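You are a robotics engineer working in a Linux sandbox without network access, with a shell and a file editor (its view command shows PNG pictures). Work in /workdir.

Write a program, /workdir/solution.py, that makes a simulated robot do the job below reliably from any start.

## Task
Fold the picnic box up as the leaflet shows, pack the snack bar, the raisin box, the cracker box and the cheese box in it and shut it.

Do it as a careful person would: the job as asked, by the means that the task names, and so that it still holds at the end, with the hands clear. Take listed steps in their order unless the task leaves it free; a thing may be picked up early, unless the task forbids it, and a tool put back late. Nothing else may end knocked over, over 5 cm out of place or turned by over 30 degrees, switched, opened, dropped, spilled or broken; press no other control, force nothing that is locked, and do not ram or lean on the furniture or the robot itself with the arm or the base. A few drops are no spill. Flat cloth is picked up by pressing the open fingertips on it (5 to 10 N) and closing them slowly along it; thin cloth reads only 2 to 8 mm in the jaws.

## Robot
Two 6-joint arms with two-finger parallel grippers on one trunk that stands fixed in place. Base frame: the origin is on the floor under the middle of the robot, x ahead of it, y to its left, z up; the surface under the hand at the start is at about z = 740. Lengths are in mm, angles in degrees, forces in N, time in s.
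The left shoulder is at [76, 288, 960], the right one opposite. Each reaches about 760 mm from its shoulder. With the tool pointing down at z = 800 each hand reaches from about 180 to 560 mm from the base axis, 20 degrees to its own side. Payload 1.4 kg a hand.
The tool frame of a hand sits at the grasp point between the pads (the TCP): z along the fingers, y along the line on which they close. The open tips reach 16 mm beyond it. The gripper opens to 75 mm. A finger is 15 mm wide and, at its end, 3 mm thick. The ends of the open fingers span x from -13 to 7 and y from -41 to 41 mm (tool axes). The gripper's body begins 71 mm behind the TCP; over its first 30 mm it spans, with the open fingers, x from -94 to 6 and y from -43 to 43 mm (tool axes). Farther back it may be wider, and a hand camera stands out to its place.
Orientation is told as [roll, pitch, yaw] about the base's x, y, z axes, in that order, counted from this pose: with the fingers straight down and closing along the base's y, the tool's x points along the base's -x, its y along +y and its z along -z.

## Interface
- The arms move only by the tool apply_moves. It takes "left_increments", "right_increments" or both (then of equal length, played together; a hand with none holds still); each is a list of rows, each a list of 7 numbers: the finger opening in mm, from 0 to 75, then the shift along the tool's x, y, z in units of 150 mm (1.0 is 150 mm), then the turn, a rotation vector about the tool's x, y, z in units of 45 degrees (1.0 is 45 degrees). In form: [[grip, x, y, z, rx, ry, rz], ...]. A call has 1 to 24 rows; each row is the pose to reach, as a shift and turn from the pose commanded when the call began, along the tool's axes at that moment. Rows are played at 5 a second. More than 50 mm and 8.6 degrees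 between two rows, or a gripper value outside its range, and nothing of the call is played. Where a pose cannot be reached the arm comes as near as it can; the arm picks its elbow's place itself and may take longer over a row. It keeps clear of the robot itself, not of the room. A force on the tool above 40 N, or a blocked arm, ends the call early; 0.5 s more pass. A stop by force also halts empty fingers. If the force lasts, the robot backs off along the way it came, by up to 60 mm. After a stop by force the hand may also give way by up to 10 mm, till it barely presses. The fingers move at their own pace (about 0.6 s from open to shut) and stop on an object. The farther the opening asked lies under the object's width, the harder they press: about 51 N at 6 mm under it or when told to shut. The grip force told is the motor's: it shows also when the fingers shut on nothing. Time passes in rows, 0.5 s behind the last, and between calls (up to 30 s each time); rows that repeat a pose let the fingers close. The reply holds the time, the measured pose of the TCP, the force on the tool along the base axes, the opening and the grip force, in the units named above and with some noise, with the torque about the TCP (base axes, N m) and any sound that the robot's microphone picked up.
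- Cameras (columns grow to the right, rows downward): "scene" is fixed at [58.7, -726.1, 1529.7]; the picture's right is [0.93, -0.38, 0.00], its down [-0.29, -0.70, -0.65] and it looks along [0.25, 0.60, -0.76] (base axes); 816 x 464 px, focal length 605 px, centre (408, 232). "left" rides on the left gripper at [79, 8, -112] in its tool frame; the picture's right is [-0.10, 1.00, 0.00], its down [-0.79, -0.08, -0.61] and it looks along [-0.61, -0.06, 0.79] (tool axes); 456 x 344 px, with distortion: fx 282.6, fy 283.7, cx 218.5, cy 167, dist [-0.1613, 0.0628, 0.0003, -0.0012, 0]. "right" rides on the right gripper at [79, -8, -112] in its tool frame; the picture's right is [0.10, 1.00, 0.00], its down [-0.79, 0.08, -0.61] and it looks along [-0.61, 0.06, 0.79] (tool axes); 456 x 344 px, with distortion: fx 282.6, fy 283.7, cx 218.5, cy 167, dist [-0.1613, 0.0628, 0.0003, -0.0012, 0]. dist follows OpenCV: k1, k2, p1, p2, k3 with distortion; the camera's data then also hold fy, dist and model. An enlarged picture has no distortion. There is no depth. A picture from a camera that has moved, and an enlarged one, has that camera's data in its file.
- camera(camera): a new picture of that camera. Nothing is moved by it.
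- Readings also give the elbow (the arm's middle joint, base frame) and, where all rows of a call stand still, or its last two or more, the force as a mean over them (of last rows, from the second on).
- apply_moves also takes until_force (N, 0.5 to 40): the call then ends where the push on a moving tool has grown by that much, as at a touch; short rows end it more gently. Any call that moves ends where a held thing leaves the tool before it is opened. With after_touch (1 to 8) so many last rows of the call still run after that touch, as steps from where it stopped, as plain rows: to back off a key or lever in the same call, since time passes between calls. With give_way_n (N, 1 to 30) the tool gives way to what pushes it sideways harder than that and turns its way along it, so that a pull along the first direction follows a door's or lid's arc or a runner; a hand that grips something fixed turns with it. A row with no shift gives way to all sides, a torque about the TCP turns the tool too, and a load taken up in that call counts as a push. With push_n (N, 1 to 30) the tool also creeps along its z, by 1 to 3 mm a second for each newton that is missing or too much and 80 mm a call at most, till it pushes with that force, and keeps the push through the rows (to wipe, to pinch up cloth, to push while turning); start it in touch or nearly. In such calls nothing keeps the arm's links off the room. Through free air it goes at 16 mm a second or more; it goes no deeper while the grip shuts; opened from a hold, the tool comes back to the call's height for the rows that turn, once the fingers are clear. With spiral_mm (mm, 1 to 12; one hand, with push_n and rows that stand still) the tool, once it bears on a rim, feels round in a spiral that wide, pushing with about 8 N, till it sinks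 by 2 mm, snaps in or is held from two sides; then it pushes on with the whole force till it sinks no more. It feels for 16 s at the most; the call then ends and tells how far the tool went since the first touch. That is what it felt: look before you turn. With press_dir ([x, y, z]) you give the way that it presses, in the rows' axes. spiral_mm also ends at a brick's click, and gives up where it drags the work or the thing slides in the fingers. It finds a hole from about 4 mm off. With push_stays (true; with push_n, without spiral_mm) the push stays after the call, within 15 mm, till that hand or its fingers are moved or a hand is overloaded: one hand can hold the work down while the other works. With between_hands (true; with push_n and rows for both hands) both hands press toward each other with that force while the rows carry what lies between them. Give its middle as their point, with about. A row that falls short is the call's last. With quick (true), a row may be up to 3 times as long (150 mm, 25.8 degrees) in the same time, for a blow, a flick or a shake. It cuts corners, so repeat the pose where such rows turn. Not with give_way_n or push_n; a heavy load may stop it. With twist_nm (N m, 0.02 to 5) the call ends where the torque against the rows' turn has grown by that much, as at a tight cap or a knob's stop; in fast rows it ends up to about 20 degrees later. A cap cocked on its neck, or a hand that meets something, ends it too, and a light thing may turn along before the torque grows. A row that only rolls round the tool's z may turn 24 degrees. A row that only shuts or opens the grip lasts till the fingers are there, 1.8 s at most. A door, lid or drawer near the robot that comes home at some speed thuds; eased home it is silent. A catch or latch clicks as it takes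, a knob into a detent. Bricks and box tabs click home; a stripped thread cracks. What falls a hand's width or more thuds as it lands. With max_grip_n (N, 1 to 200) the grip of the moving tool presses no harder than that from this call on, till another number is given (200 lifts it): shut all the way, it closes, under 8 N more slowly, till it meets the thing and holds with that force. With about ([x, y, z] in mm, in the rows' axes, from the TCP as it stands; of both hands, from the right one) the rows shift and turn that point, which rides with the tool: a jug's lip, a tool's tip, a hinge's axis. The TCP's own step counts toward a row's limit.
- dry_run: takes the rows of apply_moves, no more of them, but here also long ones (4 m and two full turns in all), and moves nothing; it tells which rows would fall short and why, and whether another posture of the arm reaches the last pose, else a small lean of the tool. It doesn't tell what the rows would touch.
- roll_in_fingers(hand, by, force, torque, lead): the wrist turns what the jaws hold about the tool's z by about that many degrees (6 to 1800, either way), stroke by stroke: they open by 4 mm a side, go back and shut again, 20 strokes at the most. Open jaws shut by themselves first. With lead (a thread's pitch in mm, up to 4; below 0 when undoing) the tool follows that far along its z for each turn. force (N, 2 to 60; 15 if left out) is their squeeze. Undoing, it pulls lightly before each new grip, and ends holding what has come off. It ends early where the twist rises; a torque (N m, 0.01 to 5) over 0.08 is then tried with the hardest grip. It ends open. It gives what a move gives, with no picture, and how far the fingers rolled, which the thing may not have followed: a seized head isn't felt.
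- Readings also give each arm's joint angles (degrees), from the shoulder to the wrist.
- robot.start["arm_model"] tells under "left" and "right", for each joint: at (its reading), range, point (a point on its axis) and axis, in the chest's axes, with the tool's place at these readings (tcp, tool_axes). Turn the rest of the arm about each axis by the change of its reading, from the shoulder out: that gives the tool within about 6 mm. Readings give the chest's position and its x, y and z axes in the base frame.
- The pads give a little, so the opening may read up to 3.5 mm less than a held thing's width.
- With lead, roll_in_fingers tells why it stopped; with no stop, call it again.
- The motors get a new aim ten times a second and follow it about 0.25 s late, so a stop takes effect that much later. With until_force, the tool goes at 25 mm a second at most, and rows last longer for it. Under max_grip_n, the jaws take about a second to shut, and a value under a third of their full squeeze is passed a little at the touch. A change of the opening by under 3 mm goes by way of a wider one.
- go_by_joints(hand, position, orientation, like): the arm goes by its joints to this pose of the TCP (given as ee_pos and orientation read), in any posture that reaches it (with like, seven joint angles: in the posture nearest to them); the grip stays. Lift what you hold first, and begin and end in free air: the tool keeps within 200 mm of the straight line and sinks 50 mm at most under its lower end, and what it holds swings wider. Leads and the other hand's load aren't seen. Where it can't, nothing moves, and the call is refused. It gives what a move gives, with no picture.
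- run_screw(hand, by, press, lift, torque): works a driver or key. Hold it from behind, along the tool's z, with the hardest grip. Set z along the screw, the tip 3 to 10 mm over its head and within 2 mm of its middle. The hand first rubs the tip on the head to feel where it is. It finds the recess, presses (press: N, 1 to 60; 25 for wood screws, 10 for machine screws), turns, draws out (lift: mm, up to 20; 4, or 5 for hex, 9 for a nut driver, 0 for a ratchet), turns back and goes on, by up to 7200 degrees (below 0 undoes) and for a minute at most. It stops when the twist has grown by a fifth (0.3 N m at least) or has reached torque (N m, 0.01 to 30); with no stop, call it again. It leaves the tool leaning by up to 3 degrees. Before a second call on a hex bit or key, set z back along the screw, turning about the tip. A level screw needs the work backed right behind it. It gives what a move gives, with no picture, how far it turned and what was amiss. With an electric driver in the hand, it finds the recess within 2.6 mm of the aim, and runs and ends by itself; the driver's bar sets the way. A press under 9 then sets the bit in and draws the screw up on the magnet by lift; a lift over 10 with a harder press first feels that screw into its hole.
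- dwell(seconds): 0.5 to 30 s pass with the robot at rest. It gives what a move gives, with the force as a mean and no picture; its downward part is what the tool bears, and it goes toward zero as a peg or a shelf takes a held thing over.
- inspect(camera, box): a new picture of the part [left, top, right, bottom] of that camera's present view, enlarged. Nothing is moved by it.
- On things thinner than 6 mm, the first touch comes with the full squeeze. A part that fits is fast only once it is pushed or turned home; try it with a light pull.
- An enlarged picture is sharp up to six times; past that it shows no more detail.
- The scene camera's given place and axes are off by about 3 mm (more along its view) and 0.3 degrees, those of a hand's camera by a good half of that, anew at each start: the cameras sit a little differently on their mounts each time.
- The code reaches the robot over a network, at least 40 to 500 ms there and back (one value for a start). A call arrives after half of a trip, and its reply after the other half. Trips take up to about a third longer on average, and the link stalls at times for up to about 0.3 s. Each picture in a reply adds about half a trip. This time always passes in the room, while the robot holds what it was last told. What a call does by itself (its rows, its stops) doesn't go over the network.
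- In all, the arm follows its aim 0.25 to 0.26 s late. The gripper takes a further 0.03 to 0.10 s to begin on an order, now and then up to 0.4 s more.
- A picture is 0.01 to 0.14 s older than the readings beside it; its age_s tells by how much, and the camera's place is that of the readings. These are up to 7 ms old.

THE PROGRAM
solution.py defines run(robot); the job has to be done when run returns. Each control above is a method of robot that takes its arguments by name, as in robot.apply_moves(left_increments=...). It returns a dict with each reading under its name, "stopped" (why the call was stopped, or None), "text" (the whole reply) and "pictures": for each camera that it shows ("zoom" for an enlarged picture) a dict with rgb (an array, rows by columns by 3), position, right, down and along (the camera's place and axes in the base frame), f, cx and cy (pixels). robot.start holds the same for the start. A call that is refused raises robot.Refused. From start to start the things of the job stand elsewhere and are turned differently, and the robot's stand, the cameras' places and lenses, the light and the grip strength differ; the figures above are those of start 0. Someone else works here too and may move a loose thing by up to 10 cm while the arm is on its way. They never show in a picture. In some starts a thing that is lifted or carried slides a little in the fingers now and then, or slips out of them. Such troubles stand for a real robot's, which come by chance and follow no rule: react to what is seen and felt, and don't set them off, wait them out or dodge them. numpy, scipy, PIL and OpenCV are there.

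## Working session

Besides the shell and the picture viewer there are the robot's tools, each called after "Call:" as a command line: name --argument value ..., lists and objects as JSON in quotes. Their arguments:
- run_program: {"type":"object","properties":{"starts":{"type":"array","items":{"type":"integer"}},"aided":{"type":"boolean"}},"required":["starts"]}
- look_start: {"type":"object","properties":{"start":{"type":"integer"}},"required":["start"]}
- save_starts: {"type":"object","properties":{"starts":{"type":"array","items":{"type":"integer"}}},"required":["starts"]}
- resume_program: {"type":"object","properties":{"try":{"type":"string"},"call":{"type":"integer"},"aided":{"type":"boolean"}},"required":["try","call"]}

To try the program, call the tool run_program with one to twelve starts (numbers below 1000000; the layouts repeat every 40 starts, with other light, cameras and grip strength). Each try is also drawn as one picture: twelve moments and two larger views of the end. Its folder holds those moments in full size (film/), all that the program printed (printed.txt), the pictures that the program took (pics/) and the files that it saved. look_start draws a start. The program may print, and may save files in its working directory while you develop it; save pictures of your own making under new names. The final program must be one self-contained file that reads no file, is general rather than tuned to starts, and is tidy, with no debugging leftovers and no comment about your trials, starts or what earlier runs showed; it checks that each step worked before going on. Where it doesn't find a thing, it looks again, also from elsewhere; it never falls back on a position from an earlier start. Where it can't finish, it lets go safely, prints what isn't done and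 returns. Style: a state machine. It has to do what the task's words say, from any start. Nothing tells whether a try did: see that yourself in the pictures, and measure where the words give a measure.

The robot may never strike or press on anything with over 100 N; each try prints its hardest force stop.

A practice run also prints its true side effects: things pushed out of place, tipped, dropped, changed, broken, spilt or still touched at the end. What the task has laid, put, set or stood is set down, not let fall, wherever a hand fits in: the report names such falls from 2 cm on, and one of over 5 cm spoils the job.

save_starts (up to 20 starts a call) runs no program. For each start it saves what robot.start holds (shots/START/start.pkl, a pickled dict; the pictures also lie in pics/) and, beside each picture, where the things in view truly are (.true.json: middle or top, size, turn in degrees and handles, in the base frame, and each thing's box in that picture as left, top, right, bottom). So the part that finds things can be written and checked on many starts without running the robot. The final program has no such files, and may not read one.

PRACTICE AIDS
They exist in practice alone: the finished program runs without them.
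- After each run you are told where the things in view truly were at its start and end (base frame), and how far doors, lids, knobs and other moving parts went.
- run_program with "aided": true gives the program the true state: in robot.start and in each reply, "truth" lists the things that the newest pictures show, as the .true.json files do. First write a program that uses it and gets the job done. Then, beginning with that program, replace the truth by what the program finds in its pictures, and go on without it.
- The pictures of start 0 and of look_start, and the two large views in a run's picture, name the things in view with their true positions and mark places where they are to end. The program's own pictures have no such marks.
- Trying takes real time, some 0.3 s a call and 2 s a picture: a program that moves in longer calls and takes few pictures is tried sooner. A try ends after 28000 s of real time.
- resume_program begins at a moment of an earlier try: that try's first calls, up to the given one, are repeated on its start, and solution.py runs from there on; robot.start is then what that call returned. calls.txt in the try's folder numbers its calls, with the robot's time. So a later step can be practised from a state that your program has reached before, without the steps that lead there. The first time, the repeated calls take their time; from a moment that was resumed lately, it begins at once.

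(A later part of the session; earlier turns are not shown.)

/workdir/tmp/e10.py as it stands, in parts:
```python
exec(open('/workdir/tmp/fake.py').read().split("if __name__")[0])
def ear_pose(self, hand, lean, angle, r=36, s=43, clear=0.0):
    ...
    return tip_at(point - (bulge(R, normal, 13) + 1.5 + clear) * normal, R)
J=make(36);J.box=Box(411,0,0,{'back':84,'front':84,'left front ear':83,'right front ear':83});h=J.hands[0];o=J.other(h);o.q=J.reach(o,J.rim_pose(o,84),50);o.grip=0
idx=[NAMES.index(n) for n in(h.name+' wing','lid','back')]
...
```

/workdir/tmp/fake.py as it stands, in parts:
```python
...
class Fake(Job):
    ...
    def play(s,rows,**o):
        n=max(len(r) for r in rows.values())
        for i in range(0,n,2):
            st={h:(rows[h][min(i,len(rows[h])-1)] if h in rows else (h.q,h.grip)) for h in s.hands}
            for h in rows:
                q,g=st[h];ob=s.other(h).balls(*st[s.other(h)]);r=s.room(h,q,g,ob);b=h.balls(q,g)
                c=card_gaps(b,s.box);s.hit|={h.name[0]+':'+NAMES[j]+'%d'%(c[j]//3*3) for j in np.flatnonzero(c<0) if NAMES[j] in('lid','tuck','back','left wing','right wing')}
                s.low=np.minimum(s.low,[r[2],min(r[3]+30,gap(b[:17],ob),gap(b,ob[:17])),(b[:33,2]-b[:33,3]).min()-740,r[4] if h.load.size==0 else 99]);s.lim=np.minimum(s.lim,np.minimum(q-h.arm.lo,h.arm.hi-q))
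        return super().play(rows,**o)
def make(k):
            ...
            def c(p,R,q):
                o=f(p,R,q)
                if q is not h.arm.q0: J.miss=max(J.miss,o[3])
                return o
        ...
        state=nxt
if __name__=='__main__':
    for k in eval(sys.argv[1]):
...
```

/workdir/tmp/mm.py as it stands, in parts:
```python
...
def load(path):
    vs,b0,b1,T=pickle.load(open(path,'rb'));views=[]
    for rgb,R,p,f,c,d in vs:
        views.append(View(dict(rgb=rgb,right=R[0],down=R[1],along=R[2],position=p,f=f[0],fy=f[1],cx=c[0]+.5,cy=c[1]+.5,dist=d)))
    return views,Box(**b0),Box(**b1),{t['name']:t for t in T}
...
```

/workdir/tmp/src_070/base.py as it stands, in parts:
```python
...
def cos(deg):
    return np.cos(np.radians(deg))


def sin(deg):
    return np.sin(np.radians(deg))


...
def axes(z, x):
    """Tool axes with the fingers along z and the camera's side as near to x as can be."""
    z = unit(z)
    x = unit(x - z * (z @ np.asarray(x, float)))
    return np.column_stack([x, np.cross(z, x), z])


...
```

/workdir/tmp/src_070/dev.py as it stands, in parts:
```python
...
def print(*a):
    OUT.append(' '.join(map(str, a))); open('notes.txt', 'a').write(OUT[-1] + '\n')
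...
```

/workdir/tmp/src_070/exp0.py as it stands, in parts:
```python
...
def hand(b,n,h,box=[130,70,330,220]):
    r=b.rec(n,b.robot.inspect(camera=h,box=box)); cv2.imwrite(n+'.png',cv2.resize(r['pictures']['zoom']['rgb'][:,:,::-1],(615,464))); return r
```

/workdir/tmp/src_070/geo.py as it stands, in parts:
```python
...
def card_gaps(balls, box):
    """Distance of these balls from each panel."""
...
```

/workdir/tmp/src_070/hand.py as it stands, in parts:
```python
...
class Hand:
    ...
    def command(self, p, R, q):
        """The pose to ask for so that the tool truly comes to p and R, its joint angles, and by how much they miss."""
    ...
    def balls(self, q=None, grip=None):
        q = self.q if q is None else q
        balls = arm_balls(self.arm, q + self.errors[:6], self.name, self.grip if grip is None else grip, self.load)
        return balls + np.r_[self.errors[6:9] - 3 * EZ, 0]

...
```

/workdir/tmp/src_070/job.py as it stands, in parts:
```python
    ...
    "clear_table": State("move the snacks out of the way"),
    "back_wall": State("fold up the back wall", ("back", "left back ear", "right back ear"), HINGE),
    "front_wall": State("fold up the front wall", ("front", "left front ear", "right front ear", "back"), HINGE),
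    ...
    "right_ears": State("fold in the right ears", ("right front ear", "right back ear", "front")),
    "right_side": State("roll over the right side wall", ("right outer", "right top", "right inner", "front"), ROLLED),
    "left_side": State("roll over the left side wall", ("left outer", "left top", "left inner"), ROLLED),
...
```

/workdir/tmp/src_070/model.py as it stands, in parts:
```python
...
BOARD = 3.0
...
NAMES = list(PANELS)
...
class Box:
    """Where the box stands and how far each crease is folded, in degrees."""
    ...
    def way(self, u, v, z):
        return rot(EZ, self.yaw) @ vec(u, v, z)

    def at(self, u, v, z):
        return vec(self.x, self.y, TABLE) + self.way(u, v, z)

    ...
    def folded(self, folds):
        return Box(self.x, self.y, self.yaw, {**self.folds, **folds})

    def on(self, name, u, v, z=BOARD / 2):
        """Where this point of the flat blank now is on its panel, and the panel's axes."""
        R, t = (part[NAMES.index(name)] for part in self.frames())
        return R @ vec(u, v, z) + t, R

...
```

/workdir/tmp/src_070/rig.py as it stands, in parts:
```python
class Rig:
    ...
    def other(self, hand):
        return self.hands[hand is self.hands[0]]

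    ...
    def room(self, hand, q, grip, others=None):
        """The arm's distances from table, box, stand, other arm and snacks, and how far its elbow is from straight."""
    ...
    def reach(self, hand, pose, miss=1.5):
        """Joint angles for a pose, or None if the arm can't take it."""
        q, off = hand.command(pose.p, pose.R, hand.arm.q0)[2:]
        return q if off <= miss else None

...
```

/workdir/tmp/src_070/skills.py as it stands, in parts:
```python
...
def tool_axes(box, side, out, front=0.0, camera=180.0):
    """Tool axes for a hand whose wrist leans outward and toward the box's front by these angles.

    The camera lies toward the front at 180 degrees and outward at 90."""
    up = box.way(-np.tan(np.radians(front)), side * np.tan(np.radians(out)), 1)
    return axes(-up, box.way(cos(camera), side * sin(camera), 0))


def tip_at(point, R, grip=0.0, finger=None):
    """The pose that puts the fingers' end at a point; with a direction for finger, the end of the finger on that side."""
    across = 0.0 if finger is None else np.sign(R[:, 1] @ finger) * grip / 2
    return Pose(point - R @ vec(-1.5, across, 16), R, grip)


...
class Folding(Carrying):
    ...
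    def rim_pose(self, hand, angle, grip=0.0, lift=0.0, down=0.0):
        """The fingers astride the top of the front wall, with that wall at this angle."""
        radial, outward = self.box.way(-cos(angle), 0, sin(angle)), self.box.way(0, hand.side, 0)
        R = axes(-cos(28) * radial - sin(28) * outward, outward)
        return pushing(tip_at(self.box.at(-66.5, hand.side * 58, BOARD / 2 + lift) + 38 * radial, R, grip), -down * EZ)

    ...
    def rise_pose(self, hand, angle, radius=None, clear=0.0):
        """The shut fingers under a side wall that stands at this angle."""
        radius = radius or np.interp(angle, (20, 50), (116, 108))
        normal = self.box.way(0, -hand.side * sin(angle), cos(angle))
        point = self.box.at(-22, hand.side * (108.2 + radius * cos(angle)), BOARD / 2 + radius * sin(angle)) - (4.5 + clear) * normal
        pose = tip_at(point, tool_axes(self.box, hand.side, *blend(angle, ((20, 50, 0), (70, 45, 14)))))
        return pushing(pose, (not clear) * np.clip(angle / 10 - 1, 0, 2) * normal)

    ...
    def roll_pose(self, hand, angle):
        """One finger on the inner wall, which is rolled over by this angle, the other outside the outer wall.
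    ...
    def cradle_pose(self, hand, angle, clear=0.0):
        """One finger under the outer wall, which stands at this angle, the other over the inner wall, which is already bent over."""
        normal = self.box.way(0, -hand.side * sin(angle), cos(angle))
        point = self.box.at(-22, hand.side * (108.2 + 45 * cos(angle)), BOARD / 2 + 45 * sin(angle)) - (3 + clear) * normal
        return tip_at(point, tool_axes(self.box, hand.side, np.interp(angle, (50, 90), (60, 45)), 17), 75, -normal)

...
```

```bash
cd /workdir && cat > tmp/e12.py <<'E'
exec(open('/workdir/tmp/fake.py').read().split("if __name__")[0])
for slope,el,u,v,cam in ((0.15,30,140,85,0),(0.15,30,140,85,30),(0.15,30,140,85,-30),(0.1,35,120,90,0),(0.1,25,150,85,0),(0.15,30,150,85,-60),(0.15,30,150,85,60)):
  print(slope,el,u,v,cam)
  for pose in ((411,0,0),(385,15,8),(438,15,-8),(438,-15,8),(411,30,8)):
    J=make(36);J.box=Box(*pose,{'back':82,'front':84,'left front ear':83,'right front ear':83,'right back ear':83,'right outer':40});h=J.hands[1];o=J.other(h);o.q=J.reach(o,J.rim_pose(o,84),50);o.grip=0
    out=[]
    for a in (74,90):
        B=J.box.folded({'back':a});point,face=B.on('lid',u,h.side*v,-7)
        up, outward, inside = face[:, 0], h.side * face[:, 1], face[:, 2]
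        p=tip_at(point, axes(-cos(el) * outward - sin(el) * up + slope * inside, cos(cam)*inside-sin(cam)*up))
        q,off=h.command(p.p,p.R,h.arm.q0)[2:];b=h.balls(q,0);r=J.room(h,q,0);c=card_gaps(b,B)
        out.append((np.r_[c[[NAMES.index(n) for n in('right wing','lid','right inner')]],r[0],r[5],off,np.minimum(q-h.arm.lo,h.arm.hi-q).min()].round().astype(int).tolist()))
    print('  ',pose,out,q.round())
E
python3 tmp/e12.py
```

```text
0.15 30 140 85 0
   (411, 0, 0) [[6, 14, 24, 54, 0, 12, 0], [9, 9, 30, 76, 49, 0, 24]] [ 7. 68. 53. 62. 30.  0.]
   (385, 15, 8) [[-8, 2, 28, 57, 21, 23, 7], [8, 8, 29, 76, 33, 0, 9]] [11. 76. 37. 77. 30. -8.]
   (438, 15, -8) [[6, 6, 41, 49, 10, 1, 6], [10, 10, 31, 76, 63, 0, 26]] [ 7. 62. 67. 41. 30. 16.]
   (438, -15, 8) [[-9, -2, 4, 62, 0, 49, 0], [-7, -2, 14, 72, 3, 20, 0]] [ 7. 90.  7. 86. 31. -7.]
   (411, 30, 8) [[-6, -3, 11, 57, 0, 37, 0], [5, 5, 24, 76, 16, 6, 7]] [12. 84. 20. 79. 30. -2.]
0.15 30 140 85 30
   (411, 0, 0) [[-6, -1, 7, 69, 24, 16, 7], [0, 9, 5, 76, 52, 0, 26]] [  9.  65.  56.  60.  30. -26.]
   (385, 15, 8) [[-8, 2, 0, 66, 24, 22, 8], [-1, 8, 6, 76, 38, 0, 12]] [ 13.  72.  42.  74.  30. -34.]
   (438, 15, -8) [[-5, 6, 10, 71, 10, 1, 6], [0, 9, 5, 76, 64, 0, 26]] [  8.  58.  68.  40.  30. -10.]
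   (438, -15, 8) [[-12, 1, 1, 69, 5, 46, 0], [-6, 1, -2, 73, 20, 15, 7]] [  8.  80.  24.  79.  31. -34.]
   (411, 30, 8) [[-8, -3, 4, 70, 6, 30, 3], [-5, 7, 5, 76, 10, 2, 3]] [ 13.  85.  14.  83.  30. -29.]
0.15 30 140 85 -30
   (411, 0, 0) [[2, 5, 29, 31, 13, 5, 0], [8, 8, 19, 53, 51, 0, 25]] [ 6. 69. 55. 61. 30. 24.]
   (385, 15, 8) [[0, 4, 25, 34, 12, 9, 0], [7, 7, 19, 53, 35, 0, 11]] [10. 77. 39. 75. 30. 16.]
   (438, 15, -8) [[5, 5, 36, 28, 18, 0, 7], [9, 9, 20, 53, 65, 0, 26]] [ 6. 62. 69. 40. 30. 40.]
   (438, -15, 8) [[-5, -2, 7, 39, 0, 45, 0], [-6, -3, 12, 58, 4, 19, 0]] [ 6. 91.  8. 86. 31. 17.]
   (411, 30, 8) [[-10, 0, 9, 35, 0, 32, 0], [6, 7, 17, 55, 10, 3, 4]] [11. 89. 14. 82. 30. 22.]
0.1 35 120 90 0
   (411, 0, 0) [[0, 2, 30, 42, 19, 14, 4], [9, 10, 20, 56, 58, 0, 31]] [ 8. 65. 62. 51. 35.  5.]
   (385, 15, 8) [[-2, 8, 20, 46, 5, 14, 0], [9, 9, 20, 56, 46, 0, 23]] [12. 70. 50. 63. 35. -2.]
   (438, 15, -8) [[7, 7, 32, 40, 28, 0, 17], [9, 10, 20, 57, 68, 0, 32]] [ 8. 60. 72. 35. 36. 19.]
   (438, -15, 8) [[-11, 1, -5, 48, 0, 43, 0], [-7, 0, 6, 56, 22, 16, 11]] [ 7. 82. 26. 75. 35. -4.]
   (411, 30, 8) [[-7, 1, 6, 48, 0, 31, 0], [8, 8, 20, 57, 16, 0, 9]] [13. 85. 20. 77. 35. -0.]
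0.1 25 150 85 0
   (411, 0, 0) [[5, 5, 39, 55, 9, 3, 0], [9, 9, 26, 84, 58, 0, 21]] [ 6. 64. 62. 52. 25.  3.]
   (385, 15, 8) [[1, 12, 22, 61, 0, 14, 0], [8, 8, 25, 84, 44, 0, 18]] [10. 71. 48. 68. 25. -7.]
   (438, 15, -8) [[6, 6, 41, 54, 37, 0, 18], [9, 9, 27, 85, 72, 0, 22]] [ 6. 58. 76. 28. 26. 21.]
   (438, -15, 8) [[-8, -1, 6, 63, 0, 43, 0], [-5, -3, 14, 84, 22, 13, 10]] [ 6. 81. 26. 76. 26. -7.]
   (411, 30, 8) [[-8, -2, 14, 59, 0, 30, 0], [7, 7, 25, 85, 10, 0, 4]] [11. 88. 14. 82. 25. -3.]
0.15 30 150 85 -60
   (411, 0, 0) [[-1, 4, 33, 29, 22, 3, 0], [5, 8, 19, 46, 57, 0, 26]] [ 5. 66. 61. 59. 30. 49.]
   (385, 15, 8) [[-3, 4, 28, 31, 20, 7, 0], [4, 7, 18, 46, 44, 0, 14]] [ 9. 73. 48. 72. 31. 41.]
   (438, 15, -8) [[2, 5, 37, 27, 36, 0, 15], [5, 8, 20, 46, 71, 0, 26]] [ 5. 60. 75. 37. 30. 66.]
   (438, -15, 8) [[-12, -1, 6, 34, 25, 34, 11], [-6, 1, 11, 50, 20, 19, 6]] [ 5. 84. 24. 80. 31. 41.]
   (411, 30, 8) [[-5, -4, 14, 31, 22, 22, 8], [2, 6, 18, 47, 13, 0, 0]] [11. 88. 17. 86. 30. 44.]
0.15 30 150 85 60
   (411, 0, 0) [[-9, 5, 4, 67, 17, 5, 0], [-2, 9, 5, 69, 60, 0, 25]] [ 10.  57.  64.  57.  29. -56.]
   (385, 15, 8) [[-10, 5, 3, 67, 16, 9, 0], [-3, 8, 6, 69, 49, 0, 16]] [ 13.  63.  53.  70.  30. -64.]
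   (438, 15, -8) [[-5, 6, 13, 67, 17, 0, 6], [-2, 9, 4, 69, 71, 0, 26]] [ 10.  52.  75.  38.  30. -40.]
   (438, -15, 8) [[-12, -3, 2, 57, 21, 32, 9], [-9, 7, 5, 70, 15, 5, 0]] [  9.  80.  19.  86.  30. -66.]
   (411, 30, 8) [[-12, -3, 4, 59, 20, 22, 9], [-4, 8, 6, 70, 25, 0, 6]] [ 14.  75.  29.  80.  30. -62.]
```

```bash
cd /workdir && cat > tmp/ba2.py <<'E'
import sys,pickle,glob,re,numpy as np
for run in sys.argv[2:]:
 for d in sorted(glob.glob('runs/%s_start*'%run)):
    L={n:r for n,name,r,qs in pickle.load(open(d+'/log.pkl','rb'))}
    lines=open(d+'/notes.txt').read().split('\n')
    i=[k for k,l in enumerate(lines) if l.startswith('== right_side')]
    if not i: continue
    n0=int(lines[i[0]].split()[2]); words={}
    for l in lines[i[0]+1:i[0]+22]:
        w=l.split()
        if w and w[0].isdigit(): words.setdefault(int(w[0]),w[1][:4])
    out=[]
    for n in range(n0-8,n0+34):
        if n not in L: continue
        T={t['name'][11:]:t.get('now') for t in L[n].get('truth',[])}
        b=T.get(sys.argv[1])
        if b is not None: out.append(words.get(n,'')+('%d'%b if b is not None else '?'))
    print(d[5:],' '.join(out))
E
python3 tmp/ba2.py "right lid wing" 069 070;python3 tmp/ba2.py "lid" 070; grep -A13 "def nudge" tmp/src_069/skills.py
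```

```text
069_start44 -1 -1 -1 -1 -1 -1 -1 -1 -1 upri-1 -1 meas-1 -1 nudg3 1 1 foll1 upri1 1 held1 tab1 sque1 tab1 tab1 tab1 tab1 tab1 trou1 1 1 1 1
069_start46 0 -1 -1 -1 -1 -1 -1 upri-1 -1 nudg7 1 foll1 upri1 1 held1 1 1 tab1 foll1 1 1 1 1 1 meas1
069_start47 0 0 0 0 0 0 0 upri0 0 nudg10 1 foll1 upri1 1 held1 1 1 tab1 foll1 1 1 1 1 1 meas1 1
069_start48 0 -1 -1 -1 -1 -1 -1 upri-1 -1 nudg10 1 foll1 upri1 1 held1 1 1 tab1 foll1 1 1 1 1 1 meas1 1
069_start50 0 0 0 0 0 0 upri0 0 meas0 0 nudg10 1 foll1 upri1 1 held1 1 1 tab1 foll1 1 1 1 1 1 meas1 1
069_start51 0 0 0 0 0 0 0 0 upri0 meas0 0 nudg8 1 1 foll1 upri1 1 held1 tab1 sque1 tab1 1 1 tab1 foll1 1 1 1 1 1 meas1 1 1
069_start52 0 0 0 0 0 0 upri0 0 meas0 0 nudg10 1 foll1 upri1 1 1 1 1 1 held1 1 1 tab1 foll1 1 1 1 1
069_start54 -1 -1 -1 -1 -1 -1 -1 upri-1 -1 meas-1 -1 nudg1 1 trou1 1 1 1 1 1 1 meas1 1 1 1 rim1 nudg1 0
069_start55 0 0 0 0 0 0 0 0 upri0 0 meas0 0 nudg9 1 foll1 upri1 1 held1 1 1 tab1 foll1 1 1 1 1 1 meas1 1
069_start56 0 0 0 0 0 0 0 upri0 0 meas0 0 nudg9 1 foll1 upri1 1 held1 1 1 tab1 foll1 1 1 1 1 1 meas1 1
069_start58 0 0 0 0 0 0 0 upri0 0 meas0 0 nudg9 1 foll1 upri1 1 held1 1 1 1 1 1 1 1 1
070_start60 0 0 0 0 0 0 0 0 0 upri0 0 nudg11 1 1 meas1 1 foll1 upri1 1 held1 sque1 tab1 1 1 tab1 foll1 1 1 1 1 1 meas1 1 1
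070_start62 1 1 1 1 1 1 1 upri1 1 nudg10 1 meas1 foll1 upri1 1 held1 sque1 tab1 1 1 tab1 foll1 1 1 1 1 1 meas1 1 1
070_start63 0 0 17 11 11 11 10 10 10 upri10 10 nudg20 10 10 meas10 foll65 upri74 52 52 52 trou52 52 52 52 52 52
070_start65 0 0 0 0 0 0 0 0 0 upri0 0 nudg10 1 1 meas1 foll23 upri6 6 held6 6 6 tab6 foll6 6 6 6 6 6 meas6 6
070_start68 0 0 0 0 0 0 0 0 0 upri0 0 nudg11 1 1 meas1 foll1 upri1 1 held1 1 1 tab1 foll1 1 1 1 1 1 meas1 1
070_start69 0 0 0 0 0 0 0 upri0 0 nudg10 1 foll11 upri5 5 held5 5 5 tab5 foll5 5 5 5 5 5 meas5 5
070_start70 0 0 0 0 0 0 0 0 0 upri0 0 nudg11 1 1 meas1 1 foll1 upri1 1 held1 sque1 1 1 tab1 foll1 1 1 1 1 1 meas1 1 1
070_start71 0 0 0 3 3 3 3 3 3 upri3 3 nudg14 6 6 meas6 6 foll7 upri7 7 7 7 held7 7 7 tab7 foll7 7 7 7 7 7 meas7
070_start72 0 0 0 0 0 0 0 0 0 upri0 0 nudg11 1 1 meas1 foll1 upri1 1 1 1 1 1 1 1 held1 1 1 1 tab1
070_start73 0 0 0 0 0 0 0 0 0 upri0 0 nudg11 1 1 meas1 foll1 upri1 1 held1 1 1 tab1 foll1 1 1 1 1 1 meas1 1
070_start60 0 0 nudg9 0
070_start62 0 0 1
070_start63 0 0
070_start65 0 0
070_start68 0 0
070_start69 0 0
070_start70 0 0 nudg9 foll1 1 1
070_start71 0 0 nudg8
070_start72 0 0
070_start73 0 0
    def nudge_back_wall(self, hand):
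        """Tip the back wall forward by the lid's wing: while it leans back, its ear is too high for a side wall to roll over."""
        path = [self.wing_pose(hand, 0, box=self.box.folded({"back": angle})) for angle in (68, 80, 90, 102, 85, 72)]
        self.take_rim(self.other(hand), drawn_back(path[0], 45))
        self.move({hand: path[:4]}, 14)
        self.note("nudged")
        self.move({hand: path[4:] + [drawn_back(path[-1], 45)]}, 14)

    def roll_pose(self, hand, angle):
        """One finger on the inner wall, which is rolled over by this angle, the other outside the outer wall.

        It first presses close to the wall's top, so that the outer crease takes most of the fold and later drives the tabs in."""
        radius, top, lean, force = blend(angle, ((0, 42, 0, 45, 2.5), (30, 34, 27, 45, 4), (60, 24, 54, 45, 6), (90, 16, 82, 42, 9), (112, 16, 98, 36, 10),
                                                 (126, 31, 98, 22, 6), (140, 45, 98, 8, 3), (155, 52, 95, 2, 1), (166, 52, 82, 0, 0), (180, 52, 72, 0, 0)))
```

```bash
cd /workdir && cat > tmp/e13.py <<'E'
exec(open('/workdir/tmp/fake.py').read().split("if __name__")[0])
def rise(self, hand, angle, lean, u=-22, radius=None, clear=0.0):
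    radius = radius or np.interp(angle, (20, 50), (116, 108))
    normal = self.box.way(0, -hand.side * sin(angle), cos(angle))
    point = self.box.at(u, hand.side * (108.2 + radius * cos(angle)), BOARD / 2 + radius * sin(angle)) - (4.5 + clear) * normal
    return tip_at(point, tool_axes(self.box, hand.side, *lean))
def ev(J,h,p):
    q,off=h.command(p.p,p.R,h.arm.q0)[2:];b=h.balls(q,p.grip);r=J.room(h,q,p.grip);c=card_gaps(b,J.box)
    return np.r_[c[[NAMES.index(n) for n in(h.name+' wing','lid')]],(b[:33,2]-b[:33,3]).min()-740,r[2],r[3],off,np.minimum(q-h.arm.lo,h.arm.hi-q).min()].round().astype(int).tolist()
def setup(pose,i=1):
    J=make(36);J.box=Box(*pose,{'back':91,'front':84,'left front ear':83,'right front ear':83,'right back ear':83,'right outer':40});h=J.hands[i];o=J.other(h);o.q=J.reach(o,J.rim_pose(o,84),50);o.grip=0
    return J,h
if __name__=='__main__':
  for pose in ((411,0,0),(382,0,0),(390,15,8),(390,-15,-8)):
    J,h=setup(pose);print(pose,'wing lid table stand arm miss lim')
    for a in (30,40,50,60,70,80,90):
        print('  rise',a,ev(J,h,J.rise_pose(h,a)),ev(J,h,rise(J,h,a,(46,20,180))),ev(J,h,rise(J,h,a,(46,17,200))),ev(J,h,rise(J,h,a,(46,17,160))))
    for a in (6,30,60,90,114,126,140,156,180): print('  roll',a,ev(J,h,J.roll_pose(h,a)))
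    for a in (50,70,90): print('  cradle',a,ev(J,h,J.cradle_pose(h,a)))
E
python3 tmp/e13.py
```

```text
(411, 0, 0) wing lid table stand arm miss lim
  rise 30 [91, 136, 80, 135, 235, 0, 37] [98, 136, 83, 110, 235, 0, 39] [103, 136, 82, 115, 235, 0, 39] [90, 136, 87, 120, 235, 0, 40]
  rise 40 [79, 125, 97, 132, 218, 0, 38] [86, 126, 99, 111, 217, 0, 40] [90, 126, 97, 117, 218, 0, 40] [77, 125, 102, 120, 217, 0, 40]
  rise 50 [67, 112, 111, 130, 200, 0, 39] [74, 114, 111, 113, 199, 0, 41] [75, 114, 110, 121, 200, 0, 40] [63, 112, 114, 121, 199, 0, 41]
  rise 60 [56, 100, 124, 129, 182, 0, 40] [62, 102, 123, 116, 182, 0, 42] [65, 103, 121, 125, 182, 0, 41] [48, 99, 126, 122, 182, 0, 42]
  rise 70 [42, 87, 134, 128, 163, 0, 43] [48, 89, 132, 118, 163, 0, 43] [53, 91, 130, 128, 164, 0, 42] [32, 84, 135, 124, 163, 0, 42]
  rise 80 [24, 72, 140, 130, 145, 0, 43] [31, 76, 138, 120, 145, 0, 44] [41, 78, 136, 131, 145, 0, 43] [31, 66, 141, 126, 145, 0, 44]
  rise 90 [14, 57, 143, 131, 127, 0, 45] [20, 62, 140, 121, 127, 0, 45] [24, 65, 139, 132, 127, 0, 44] [15, 48, 144, 126, 127, 0, 45]
  roll 6 [18, 55, 144, 127, 121, 0, 46]
  roll 30 [5, 40, 121, 119, 110, 0, 46]
  roll 60 [0, 33, 98, 115, 111, 0, 46]
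  roll 90 [1, 31, 91, 113, 117, 0, 48]
  roll 114 [3, 21, 97, 111, 110, 0, 49]
  roll 126 [6, 6, 103, 108, 88, 0, 52]
  roll 140 [8, 8, 104, 106, 65, 0, 59]
  roll 156 [8, 8, 95, 105, 65, 0, 62]
  roll 180 [8, 8, 93, 105, 73, 0, 62]
  cradle 50 [12, 58, 73, 120, 122, 0, 28]
  cradle 70 [-2, 38, 92, 117, 102, 0, 38]
  cradle 90 [0, 9, 105, 116, 83, 0, 48]
(382, 0, 0) wing lid table stand arm miss lim
  rise 30 [91, 136, 79, 105, 235, 0, 37] [98, 137, 83, 81, 235, 0, 39] [103, 137, 81, 86, 235, 0, 39] [90, 136, 86, 90, 235, 0, 40]
  rise 40 [79, 125, 96, 103, 218, 0, 38] [86, 126, 98, 82, 217, 0, 40] [90, 126, 97, 89, 218, 0, 39] [77, 125, 101, 91, 217, 0, 40]
  rise 50 [67, 113, 110, 102, 200, 0, 39] [74, 114, 111, 84, 199, 0, 41] [76, 114, 109, 93, 200, 0, 40] [63, 112, 114, 92, 199, 0, 41]
  rise 60 [56, 100, 123, 102, 182, 0, 40] [62, 102, 122, 88, 182, 0, 41] [65, 103, 121, 98, 182, 0, 41] [48, 99, 126, 94, 181, 0, 42]
  rise 70 [42, 87, 134, 101, 163, 0, 43] [48, 90, 131, 91, 163, 0, 41] [53, 91, 130, 102, 163, 0, 42] [32, 84, 135, 96, 163, 0, 43]
  rise 80 [24, 72, 140, 104, 145, 0, 44] [31, 76, 137, 94, 145, 0, 41] [41, 78, 136, 105, 145, 0, 43] [30, 66, 141, 98, 144, 0, 44]
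  rise 90 [13, 57, 142, 105, 127, 0, 45] [20, 62, 140, 95, 126, 0, 41] [24, 65, 139, 107, 127, 0, 43] [14, 48, 143, 99, 126, 0, 44]
  roll 6 [18, 55, 144, 101, 121, 0, 44]
  roll 30 [5, 40, 120, 91, 110, 0, 42]
  roll 60 [0, 33, 97, 86, 111, 0, 41]
  roll 90 [1, 31, 90, 84, 117, 0, 40]
  roll 114 [3, 21, 97, 82, 109, 0, 42]
  roll 126 [6, 6, 103, 79, 87, 0, 45]
  roll 140 [8, 8, 104, 77, 65, 0, 52]
  roll 156 [9, 9, 95, 76, 64, 0, 55]
  roll 180 [9, 9, 93, 76, 72, 0, 55]
  cradle 50 [12, 58, 73, 91, 122, 0, 28]
  cradle 70 [-2, 38, 92, 88, 102, 0, 38]
  cradle 90 [0, 9, 105, 87, 83, 0, 41]
(390, 15, 8) wing lid table stand arm miss lim
  rise 30 [91, 137, 81, 157, 234, 0, 37] [99, 137, 84, 131, 235, 0, 39] [104, 137, 82, 134, 235, 0, 39] [91, 137, 87, 143, 235, 0, 39]
  rise 40 [80, 125, 97, 152, 218, 0, 38] [86, 126, 99, 130, 217, 0, 39] [90, 126, 98, 134, 217, 0, 39] [78, 125, 102, 141, 217, 0, 39]
  rise 50 [68, 113, 111, 148, 200, 0, 39] [74, 115, 111, 129, 199, 0, 39] [76, 115, 110, 135, 200, 0, 39] [63, 113, 115, 140, 199, 0, 40]
  rise 60 [56, 101, 124, 144, 182, 0, 40] [63, 103, 123, 130, 182, 0, 40] [66, 104, 122, 137, 182, 0, 40] [48, 100, 126, 139, 182, 0, 40]
  rise 70 [43, 87, 134, 140, 163, 0, 41] [49, 90, 132, 130, 163, 0, 41] [53, 91, 131, 138, 164, 0, 40] [32, 85, 135, 138, 163, 0, 41]
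  rise 80 [25, 73, 140, 139, 145, 0, 42] [31, 76, 138, 129, 145, 0, 42] [41, 78, 136, 138, 145, 0, 41] [31, 67, 141, 137, 145, 0, 42]
  rise 90 [14, 58, 143, 138, 127, 0, 43] [20, 62, 140, 128, 127, 0, 43] [24, 65, 139, 137, 127, 0, 42] [15, 48, 144, 135, 127, 0, 43]
  roll 6 [18, 56, 144, 133, 122, 0, 43]
  roll 30 [5, 41, 121, 125, 110, 0, 44]
  roll 60 [0, 33, 98, 120, 112, 0, 44]
  roll 90 [1, 32, 91, 118, 117, 0, 47]
  roll 114 [3, 21, 97, 114, 110, 0, 53]
  roll 126 [6, 6, 103, 107, 88, 0, 55]
  roll 140 [7, 7, 104, 102, 65, 0, 60]
  roll 156 [8, 8, 95, 100, 65, 0, 62]
  roll 180 [8, 8, 93, 101, 73, 0, 62]
  cradle 50 [12, 58, 73, 132, 122, 0, 26]
  cradle 70 [-2, 39, 92, 125, 102, 0, 35]
  cradle 90 [0, 10, 105, 119, 84, 0, 45]
(390, -15, -8) wing lid table stand arm miss lim
  rise 30 [91, 136, 79, 71, 235, 0, 37] [98, 136, 82, 50, 235, 0, 31] [103, 136, 81, 56, 235, 0, 34] [90, 136, 86, 57, 235, 0, 33]
  rise 40 [79, 125, 96, 72, 218, 0, 38] [86, 125, 98, 53, 217, 0, 31] [90, 126, 96, 62, 218, 0, 34] [77, 124, 101, 59, 217, 0, 33]
  rise 50 [67, 112, 110, 74, 200, 0, 40] [73, 114, 110, 58, 199, 0, 31] [75, 114, 109, 69, 200, 0, 33] [62, 112, 114, 62, 199, 0, 33]
  rise 60 [55, 100, 123, 78, 182, 0, 39] [62, 102, 122, 65, 181, 0, 31] [65, 103, 121, 77, 182, 0, 33] [47, 98, 126, 67, 181, 0, 34]
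  rise 70 [42, 86, 134, 80, 163, 0, 37] [48, 89, 131, 71, 163, 0, 32] [52, 90, 130, 84, 163, 0, 33] [31, 84, 135, 72, 163, 0, 34]
  rise 80 [24, 72, 140, 86, 144, 0, 37] [30, 75, 137, 76, 144, 0, 32] [40, 77, 136, 90, 145, 0, 34] [30, 66, 141, 77, 144, 0, 35]
  rise 90 [13, 57, 142, 89, 126, 0, 38] [20, 61, 140, 80, 126, 0, 33] [23, 65, 138, 94, 126, 0, 34] [14, 47, 143, 80, 126, 0, 36]
  roll 6 [18, 55, 144, 86, 121, 0, 36]
  roll 30 [4, 40, 120, 75, 109, 0, 34]
  roll 60 [0, 32, 97, 70, 111, 0, 33]
  roll 90 [1, 31, 90, 68, 117, 0, 33]
  roll 114 [4, 20, 96, 68, 109, 0, 35]
  roll 126 [6, 6, 102, 69, 87, 0, 41]
  roll 140 [9, 8, 104, 70, 65, 0, 49]
  roll 156 [9, 9, 95, 71, 64, 0, 53]
  roll 180 [9, 9, 93, 70, 72, 0, 53]
  cradle 50 [11, 58, 72, 69, 122, 0, 31]
  cradle 70 [-2, 38, 92, 70, 102, 0, 32]
  cradle 90 [0, 9, 105, 73, 83, 0, 34]
```

```bash
cd /workdir && for s in 60 70 71 72; do echo "#### $s"; grep -B7 -A6 "^Trying" runs/070_start$s/notes.txt | cut -c1-230 | head -60; done
```

```text
#### 60
269 measure 149 est 401.3 4.4 2.3 {} mis 0.013 | 400 4 3 LT94 LO90 LFE90 LI86 LBE90 fr87 ba88
271 placed 19.7 tip [27, -52, 24] d [1, 0, 2] a 0 F [-3, -2, 4] H 0 | 400 4 3 RI86 RO90 RBE90 RT93 RFE90 ba88 fr87 LI86
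== pack 273 t 560.1
273 pack raisin box -12.6 (20, 40, np.float64(6.3)) tip [26, -53, 131] d [0, -1, -2] a 0 F [0, 0, -2] H 0 | 400 4 3 RT93 RI86 RO90 RBE90 RFE90 ba88 fr87
276 close rais 324 464 (7 6 2) | 400 4 3 RT93 RO90 RI86 RBE90 fr87 ba88 LFE90
   ! 277 row 1 (row 1: the arm would meet the robot's body; short by 4.0 mm and 0.0 degrees)
277 trouble tip [-82, 445, 81] d [0, 0, 0] a 0 F [-1, 0, -1] H 0 | 400 4 3 RT93 RO90 RI86 RBE90 fr87 ba88 LFE90
Trying to pack the snacks: a move was cut short, out of reach.
== recover 277 t 569.4
286 measure 552 est 403.0 4.2 3.1 {'li': 0} mis 0.025 | 400 4 3 RT93 RFE90 RO90 LT94 RI86 LFE90 LO90 RBE90
== pack 286 t 581.9
292 scan 1 rais 319 458 (3 1 -0) | 400 4 3 LT94 RT93 LO90
292 pack raisin box -13.0 (160, 40, np.float64(6.3)) tip [61, 457, 297] d [-1, 0, 0] a 0 F [-5, -1, -4] H -3 | 400 4 3 LT94 RT93 LO90
292 park raisin box 17.7 (180, 0, np.float64(0.0)) [500.0, 460.0, 15.0] tip [61, 457, 297] d [-1, 0, 0] a 0 F [-5, -1, -4] H -3 | 400 4 3 LT94 RT93 LO90
#### 70
80 measure 309 est 361.3 -27.4 17.4 {} mis 0.0 | 362 -27 17 
83 slid tip [-16, 136, 3] d [5, 3, 1] a 2 F [6, 4, 15] H 16 | 355 -33 18 
87 measure 313 est 354.1 -33.6 18.5 {} mis 0.0 | 355 -33 18 
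91 measure 94 est 355.1 -33.5 18.4 {} mis 0.002 | 355 -33 18 
93 touch -0.1 tip [92, 145, 1] d [1, 2, 0] a 0 F [2, 0, 13] H 26 | 355 -33 18 
   ! 94 stopped in row 5 (right hand): the force on the tool passed its limit at 40 N (the reading
94 trouble tip [91, 133, 2] d [0, 0, 0] a 0 F [2, 0, 0] H 7 | 355 -33 18 
Trying to fold up the back wall: a move was cut short, stopped in row 5 (right hand): the force on the tool passed its limit at 40 N (the readings are from after the stop); the commanded pose is now the measured one.
== recover 94 t 150.1
103 measure 475 est 354.1 -33.4 18.5 {'ba': 0, 'LBE': 0, 'RBE': 0} mis 0.0 | 355 -33 18 
== back_wall 103 t 163.0
108 measure 91 est 355.3 -33.6 18.4 {} mis 0.002 | 355 -33 18 
110 touch -0.0 tip [91, 142, 1] d [0, -1, 1] a 0 F [4, -1, 13] H 24 | 355 -33 18 
111 pry in tip [90, 130, 1] d [-1, -4, -2] a 1 F [0, 5, 12] H 24 | 355 -33 18 
#### 71
233 tab 90.4 78.2 102.2 [101.9   2.2] open 8.6 54.9 [2, 0, 0]
   ! 234 click, click
234 tab 90.2 79.7 100.6 [101.7   2. ] open 9.2 13.8 [3, -2, 0]
238 tab 90.4 94.1 86.3 [101.8   0.3] open 4.1 0.1 [0, 0, 28]
239 follow [401.5, 6.3, 4.2] tip [-17, 98, 96] d [1, -1, -1] a 0 F [0, 0, 0] H 12 | 400 9 5 RFE90 LT93 fr88 RI92 RT87 LFE90 LI86 LO90 RO90 LBE90
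245 measure 320 est 400.9 11.8 4.5 {'ba': 88, 'LO': 73} mis 0.018 | 401 10 5 RT87 RW7 RFE90 LT93 RO90 RI92 LFE90 LO90 RBE90 LI86
245 trouble tip [-65, 197, 134] d [1, 0, -1] a 0 F [1, 0, 0] H -1 | 401 10 5 RT87 RW7 RFE90 LT93 RO90 RI92 LFE90 LO90 RBE90 LI86
Trying to roll over the left side wall: it springs open.
== recover 245 t 497.2
254 measure 338 est 401.2 9.9 4.3 {'LO': 91, 'LT': 60, 'LI': 86} mis 0.017 | 401 10 5 RT87 RFE90 RW7 RO90 RI92 LT93 LFE90 RBE90 LO90
== left_side 254 t 512.9
258 rim 2.3 tip [-16, 101, 79] d [1, 0, 0] a 0 F [0, 1, 0] H 14 | 400 9 4 LT93 RFE90 LFE90 LI86 LO90 fr88 RI92 RT87 RO90 LBE90
259 tab 90.4 93.0 86.3 [100.5   0.4] open 3.6 0.2 [0, 0, 27]
260 follow [401.3, 8.1, 4.3] tip [-17, 103, 96] d [0, 0, -1] a 0 F [0, 1, -1] H 14 | 400 9 4 LT93 RFE90 fr88 RI92 LFE90 RT87 LI86 LO90 RO90
266 measure 324 est 401.0 11.4 4.2 {'ba': 88, 'LO': 77} mis 0.02 | 401 9 4 RT87 RFE90 RW7 RO90 LT93 RI92 LFE90 LO90 RBE90
266 trouble tip [-66, 199, 133] d [1, 0, -1] a 0 F [2, -2, 0] H 0 | 401 9 4 RT87 RFE90 RW7 RO90 LT93 RI92 LFE90 LO90 RBE90
Trying to roll over the left side wall: it springs open.
== recover 266 t 548.6
275 measure 286 est 401.0 10.2 4.2 {'LO': 91, 'LT': 50, 'LI': 0} mis 0.034 | 401 9 4 RT87 RW7 RFE90 RO90 RI92 LT93 LFE90 RBE90 LO90
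== left_side 275 t 564.1
279 rim 2.3 tip [-15, 102, 78] d [2, 0, -1] a 0 F [-1, 0, 0] H 13 | 399 9 4 LT93 RFE90 LFE90 LO90 LI86 fr88 RI92 RT87 RO90 LBE90
280 tab 90.4 93.0 86.3 [100.5   0.4] open 4.0 0.0 [1, 1, 27]
281 follow [399.7, 9.5, 4.2] tip [-15, 102, 95] d [1, 0, -2] a 0 F [1, 0, -2] H 13 | 399 9 4 LT93 RFE90 fr88 RI92 LFE90 RT87 LO90 LI86 RO90 LBE90
287 measure 314 est 398.3 11.2 4.0 {'ba': 88, 'LO': 75} mis 0.017 | 398 8 4 RT87 RW7 RFE90 RO90 RI92 LT93 LFE90 RBE90 LO90
287 trouble tip [-66, 200, 133] d [1, 0, -2] a 0 F [3, -1, 0] H -1 | 398 8 4 RT87 RW7 RFE90 RO90 RI92 LT93 LFE90 RBE90 LO90
Trying to roll over the left side wall: it springs open.
== recover 287 t 598.1
296 measure 322 est 398.6 9.0 3.8 {'LO': 91, 'LT': 61, 'LI': 72} mis 0.018 | 398 8 4 RT87 RW7 RFE90 RO90 RI92 LT93 LFE90 RBE90 LO90
== left_side 296 t 613.7
300 rim 2.3 tip [-17, 101, 79] d [0, 0, 0] a 0 F [-1, 1, 0] H 12 | 397 9 4 LT93 RFE90 LFE90 LO90 LI86 fr88 RI92 RT87 RO90 LBE90
301 tab 90.2 93.0 86.4 [100.6   0.4] open 4.1 0.8 [2, 0, 26]
302 follow [397.8, 7.8, 3.8] tip [-15, 102, 95] d [1, -1, -2] a 0 F [3, -1, -1] H 11 | 397 9 4 LT93 RFE90 fr88 RI92 LFE90 RT87 LI86 LO90 RO90 LBE90
#### 72
369 tuck 5 [-1.3, -1.3, -0.5] [0.7, 1.1, 0.9] 413.7 tip [-35, -1, 102] d [-2, -1, -1] a 1 F [0, 0, 3] H 0 | 417 -3 5 tu108 ba91 li64 fr87 RW90 LBE90 RT92 LW90 LI89 LT90
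370 tuck 6 [-1.1, -1.2, -2.2] [1.0, 1.3, 1.6] 413.9 tip [-38, -1, 91] d [-1, -1, -2] a 1 F [-5, -3, 0] H 0 | 417 -3 5 tu108 ba91 li70 fr87 RW90 LBE90 RT92 LW90 RFE90 LI89
371 tuck 7 [0.5, -0.5, 0.7] [0.9, 1.3, 1.4] 414.5 tip [-43, -1, 85] d [1, -1, 1] a 0 F [-1, 0, 3] H 0 | 417 -3 5 tu105 ba91 li74 fr87 RW90 LBE90 RT92 RFE90 LW90 LI89
372 free tip [-55, -1, 82] d [1, -1, -2] a 0 F [-3, -2, 1] H 0 | 417 -3 5 ba91 tu95 li84 fr87 LBE90 RW90 RT92 RFE90 LW90 LT90
374 shut tip [-57, -2, 66] d [1, -2, 1] a 0 F [-1, -1, 18] H 0 | 417 -3 5 ba91 fr87 tu89 li91 RFE90 LBE90 RW90 RT92 RI87 LW90
378 measure 129 est 411.4 -2.0 5.9 {'li': 39, 'tu': 90} mis 0.591 | 417 -3 5 RT92 LT90 LFE90 RFE90 LO90 RO90 LW90 LI89 RW90 RI87
378 trouble tip [-58, -169, 137] d [0, 2, -1] a 0 F [2, 0, 0] H 0 | 417 -3 5 RT92 LT90 LFE90 RFE90 LO90 RO90 LW90 LI89 RW90 RI87
Trying to shut the lid: the box is not as it should be.
== recover 378 t 750.9
387 measure 516 est 410.8 -0.2 5.8 {'li': 87, 'tu': 90} mis 0.0 | 417 -3 5 LT90 RFE90 RT92 LO90 LW90 LI89 RO90 RW90 RI87 fr87 tu89 li91 ba91
== shut_lid 387 t 765.8
The box is folded, packed and shut.
387 end tip [-102, -190, 135] d [-2, -1, 0] a 0 F [1, 0, 0] H 1 | 417 -3 5 LT90 RFE90 RT92 LO90 LW90 LI89 RO90 RW90 RI87 fr87 tu89 li91 ba91
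```

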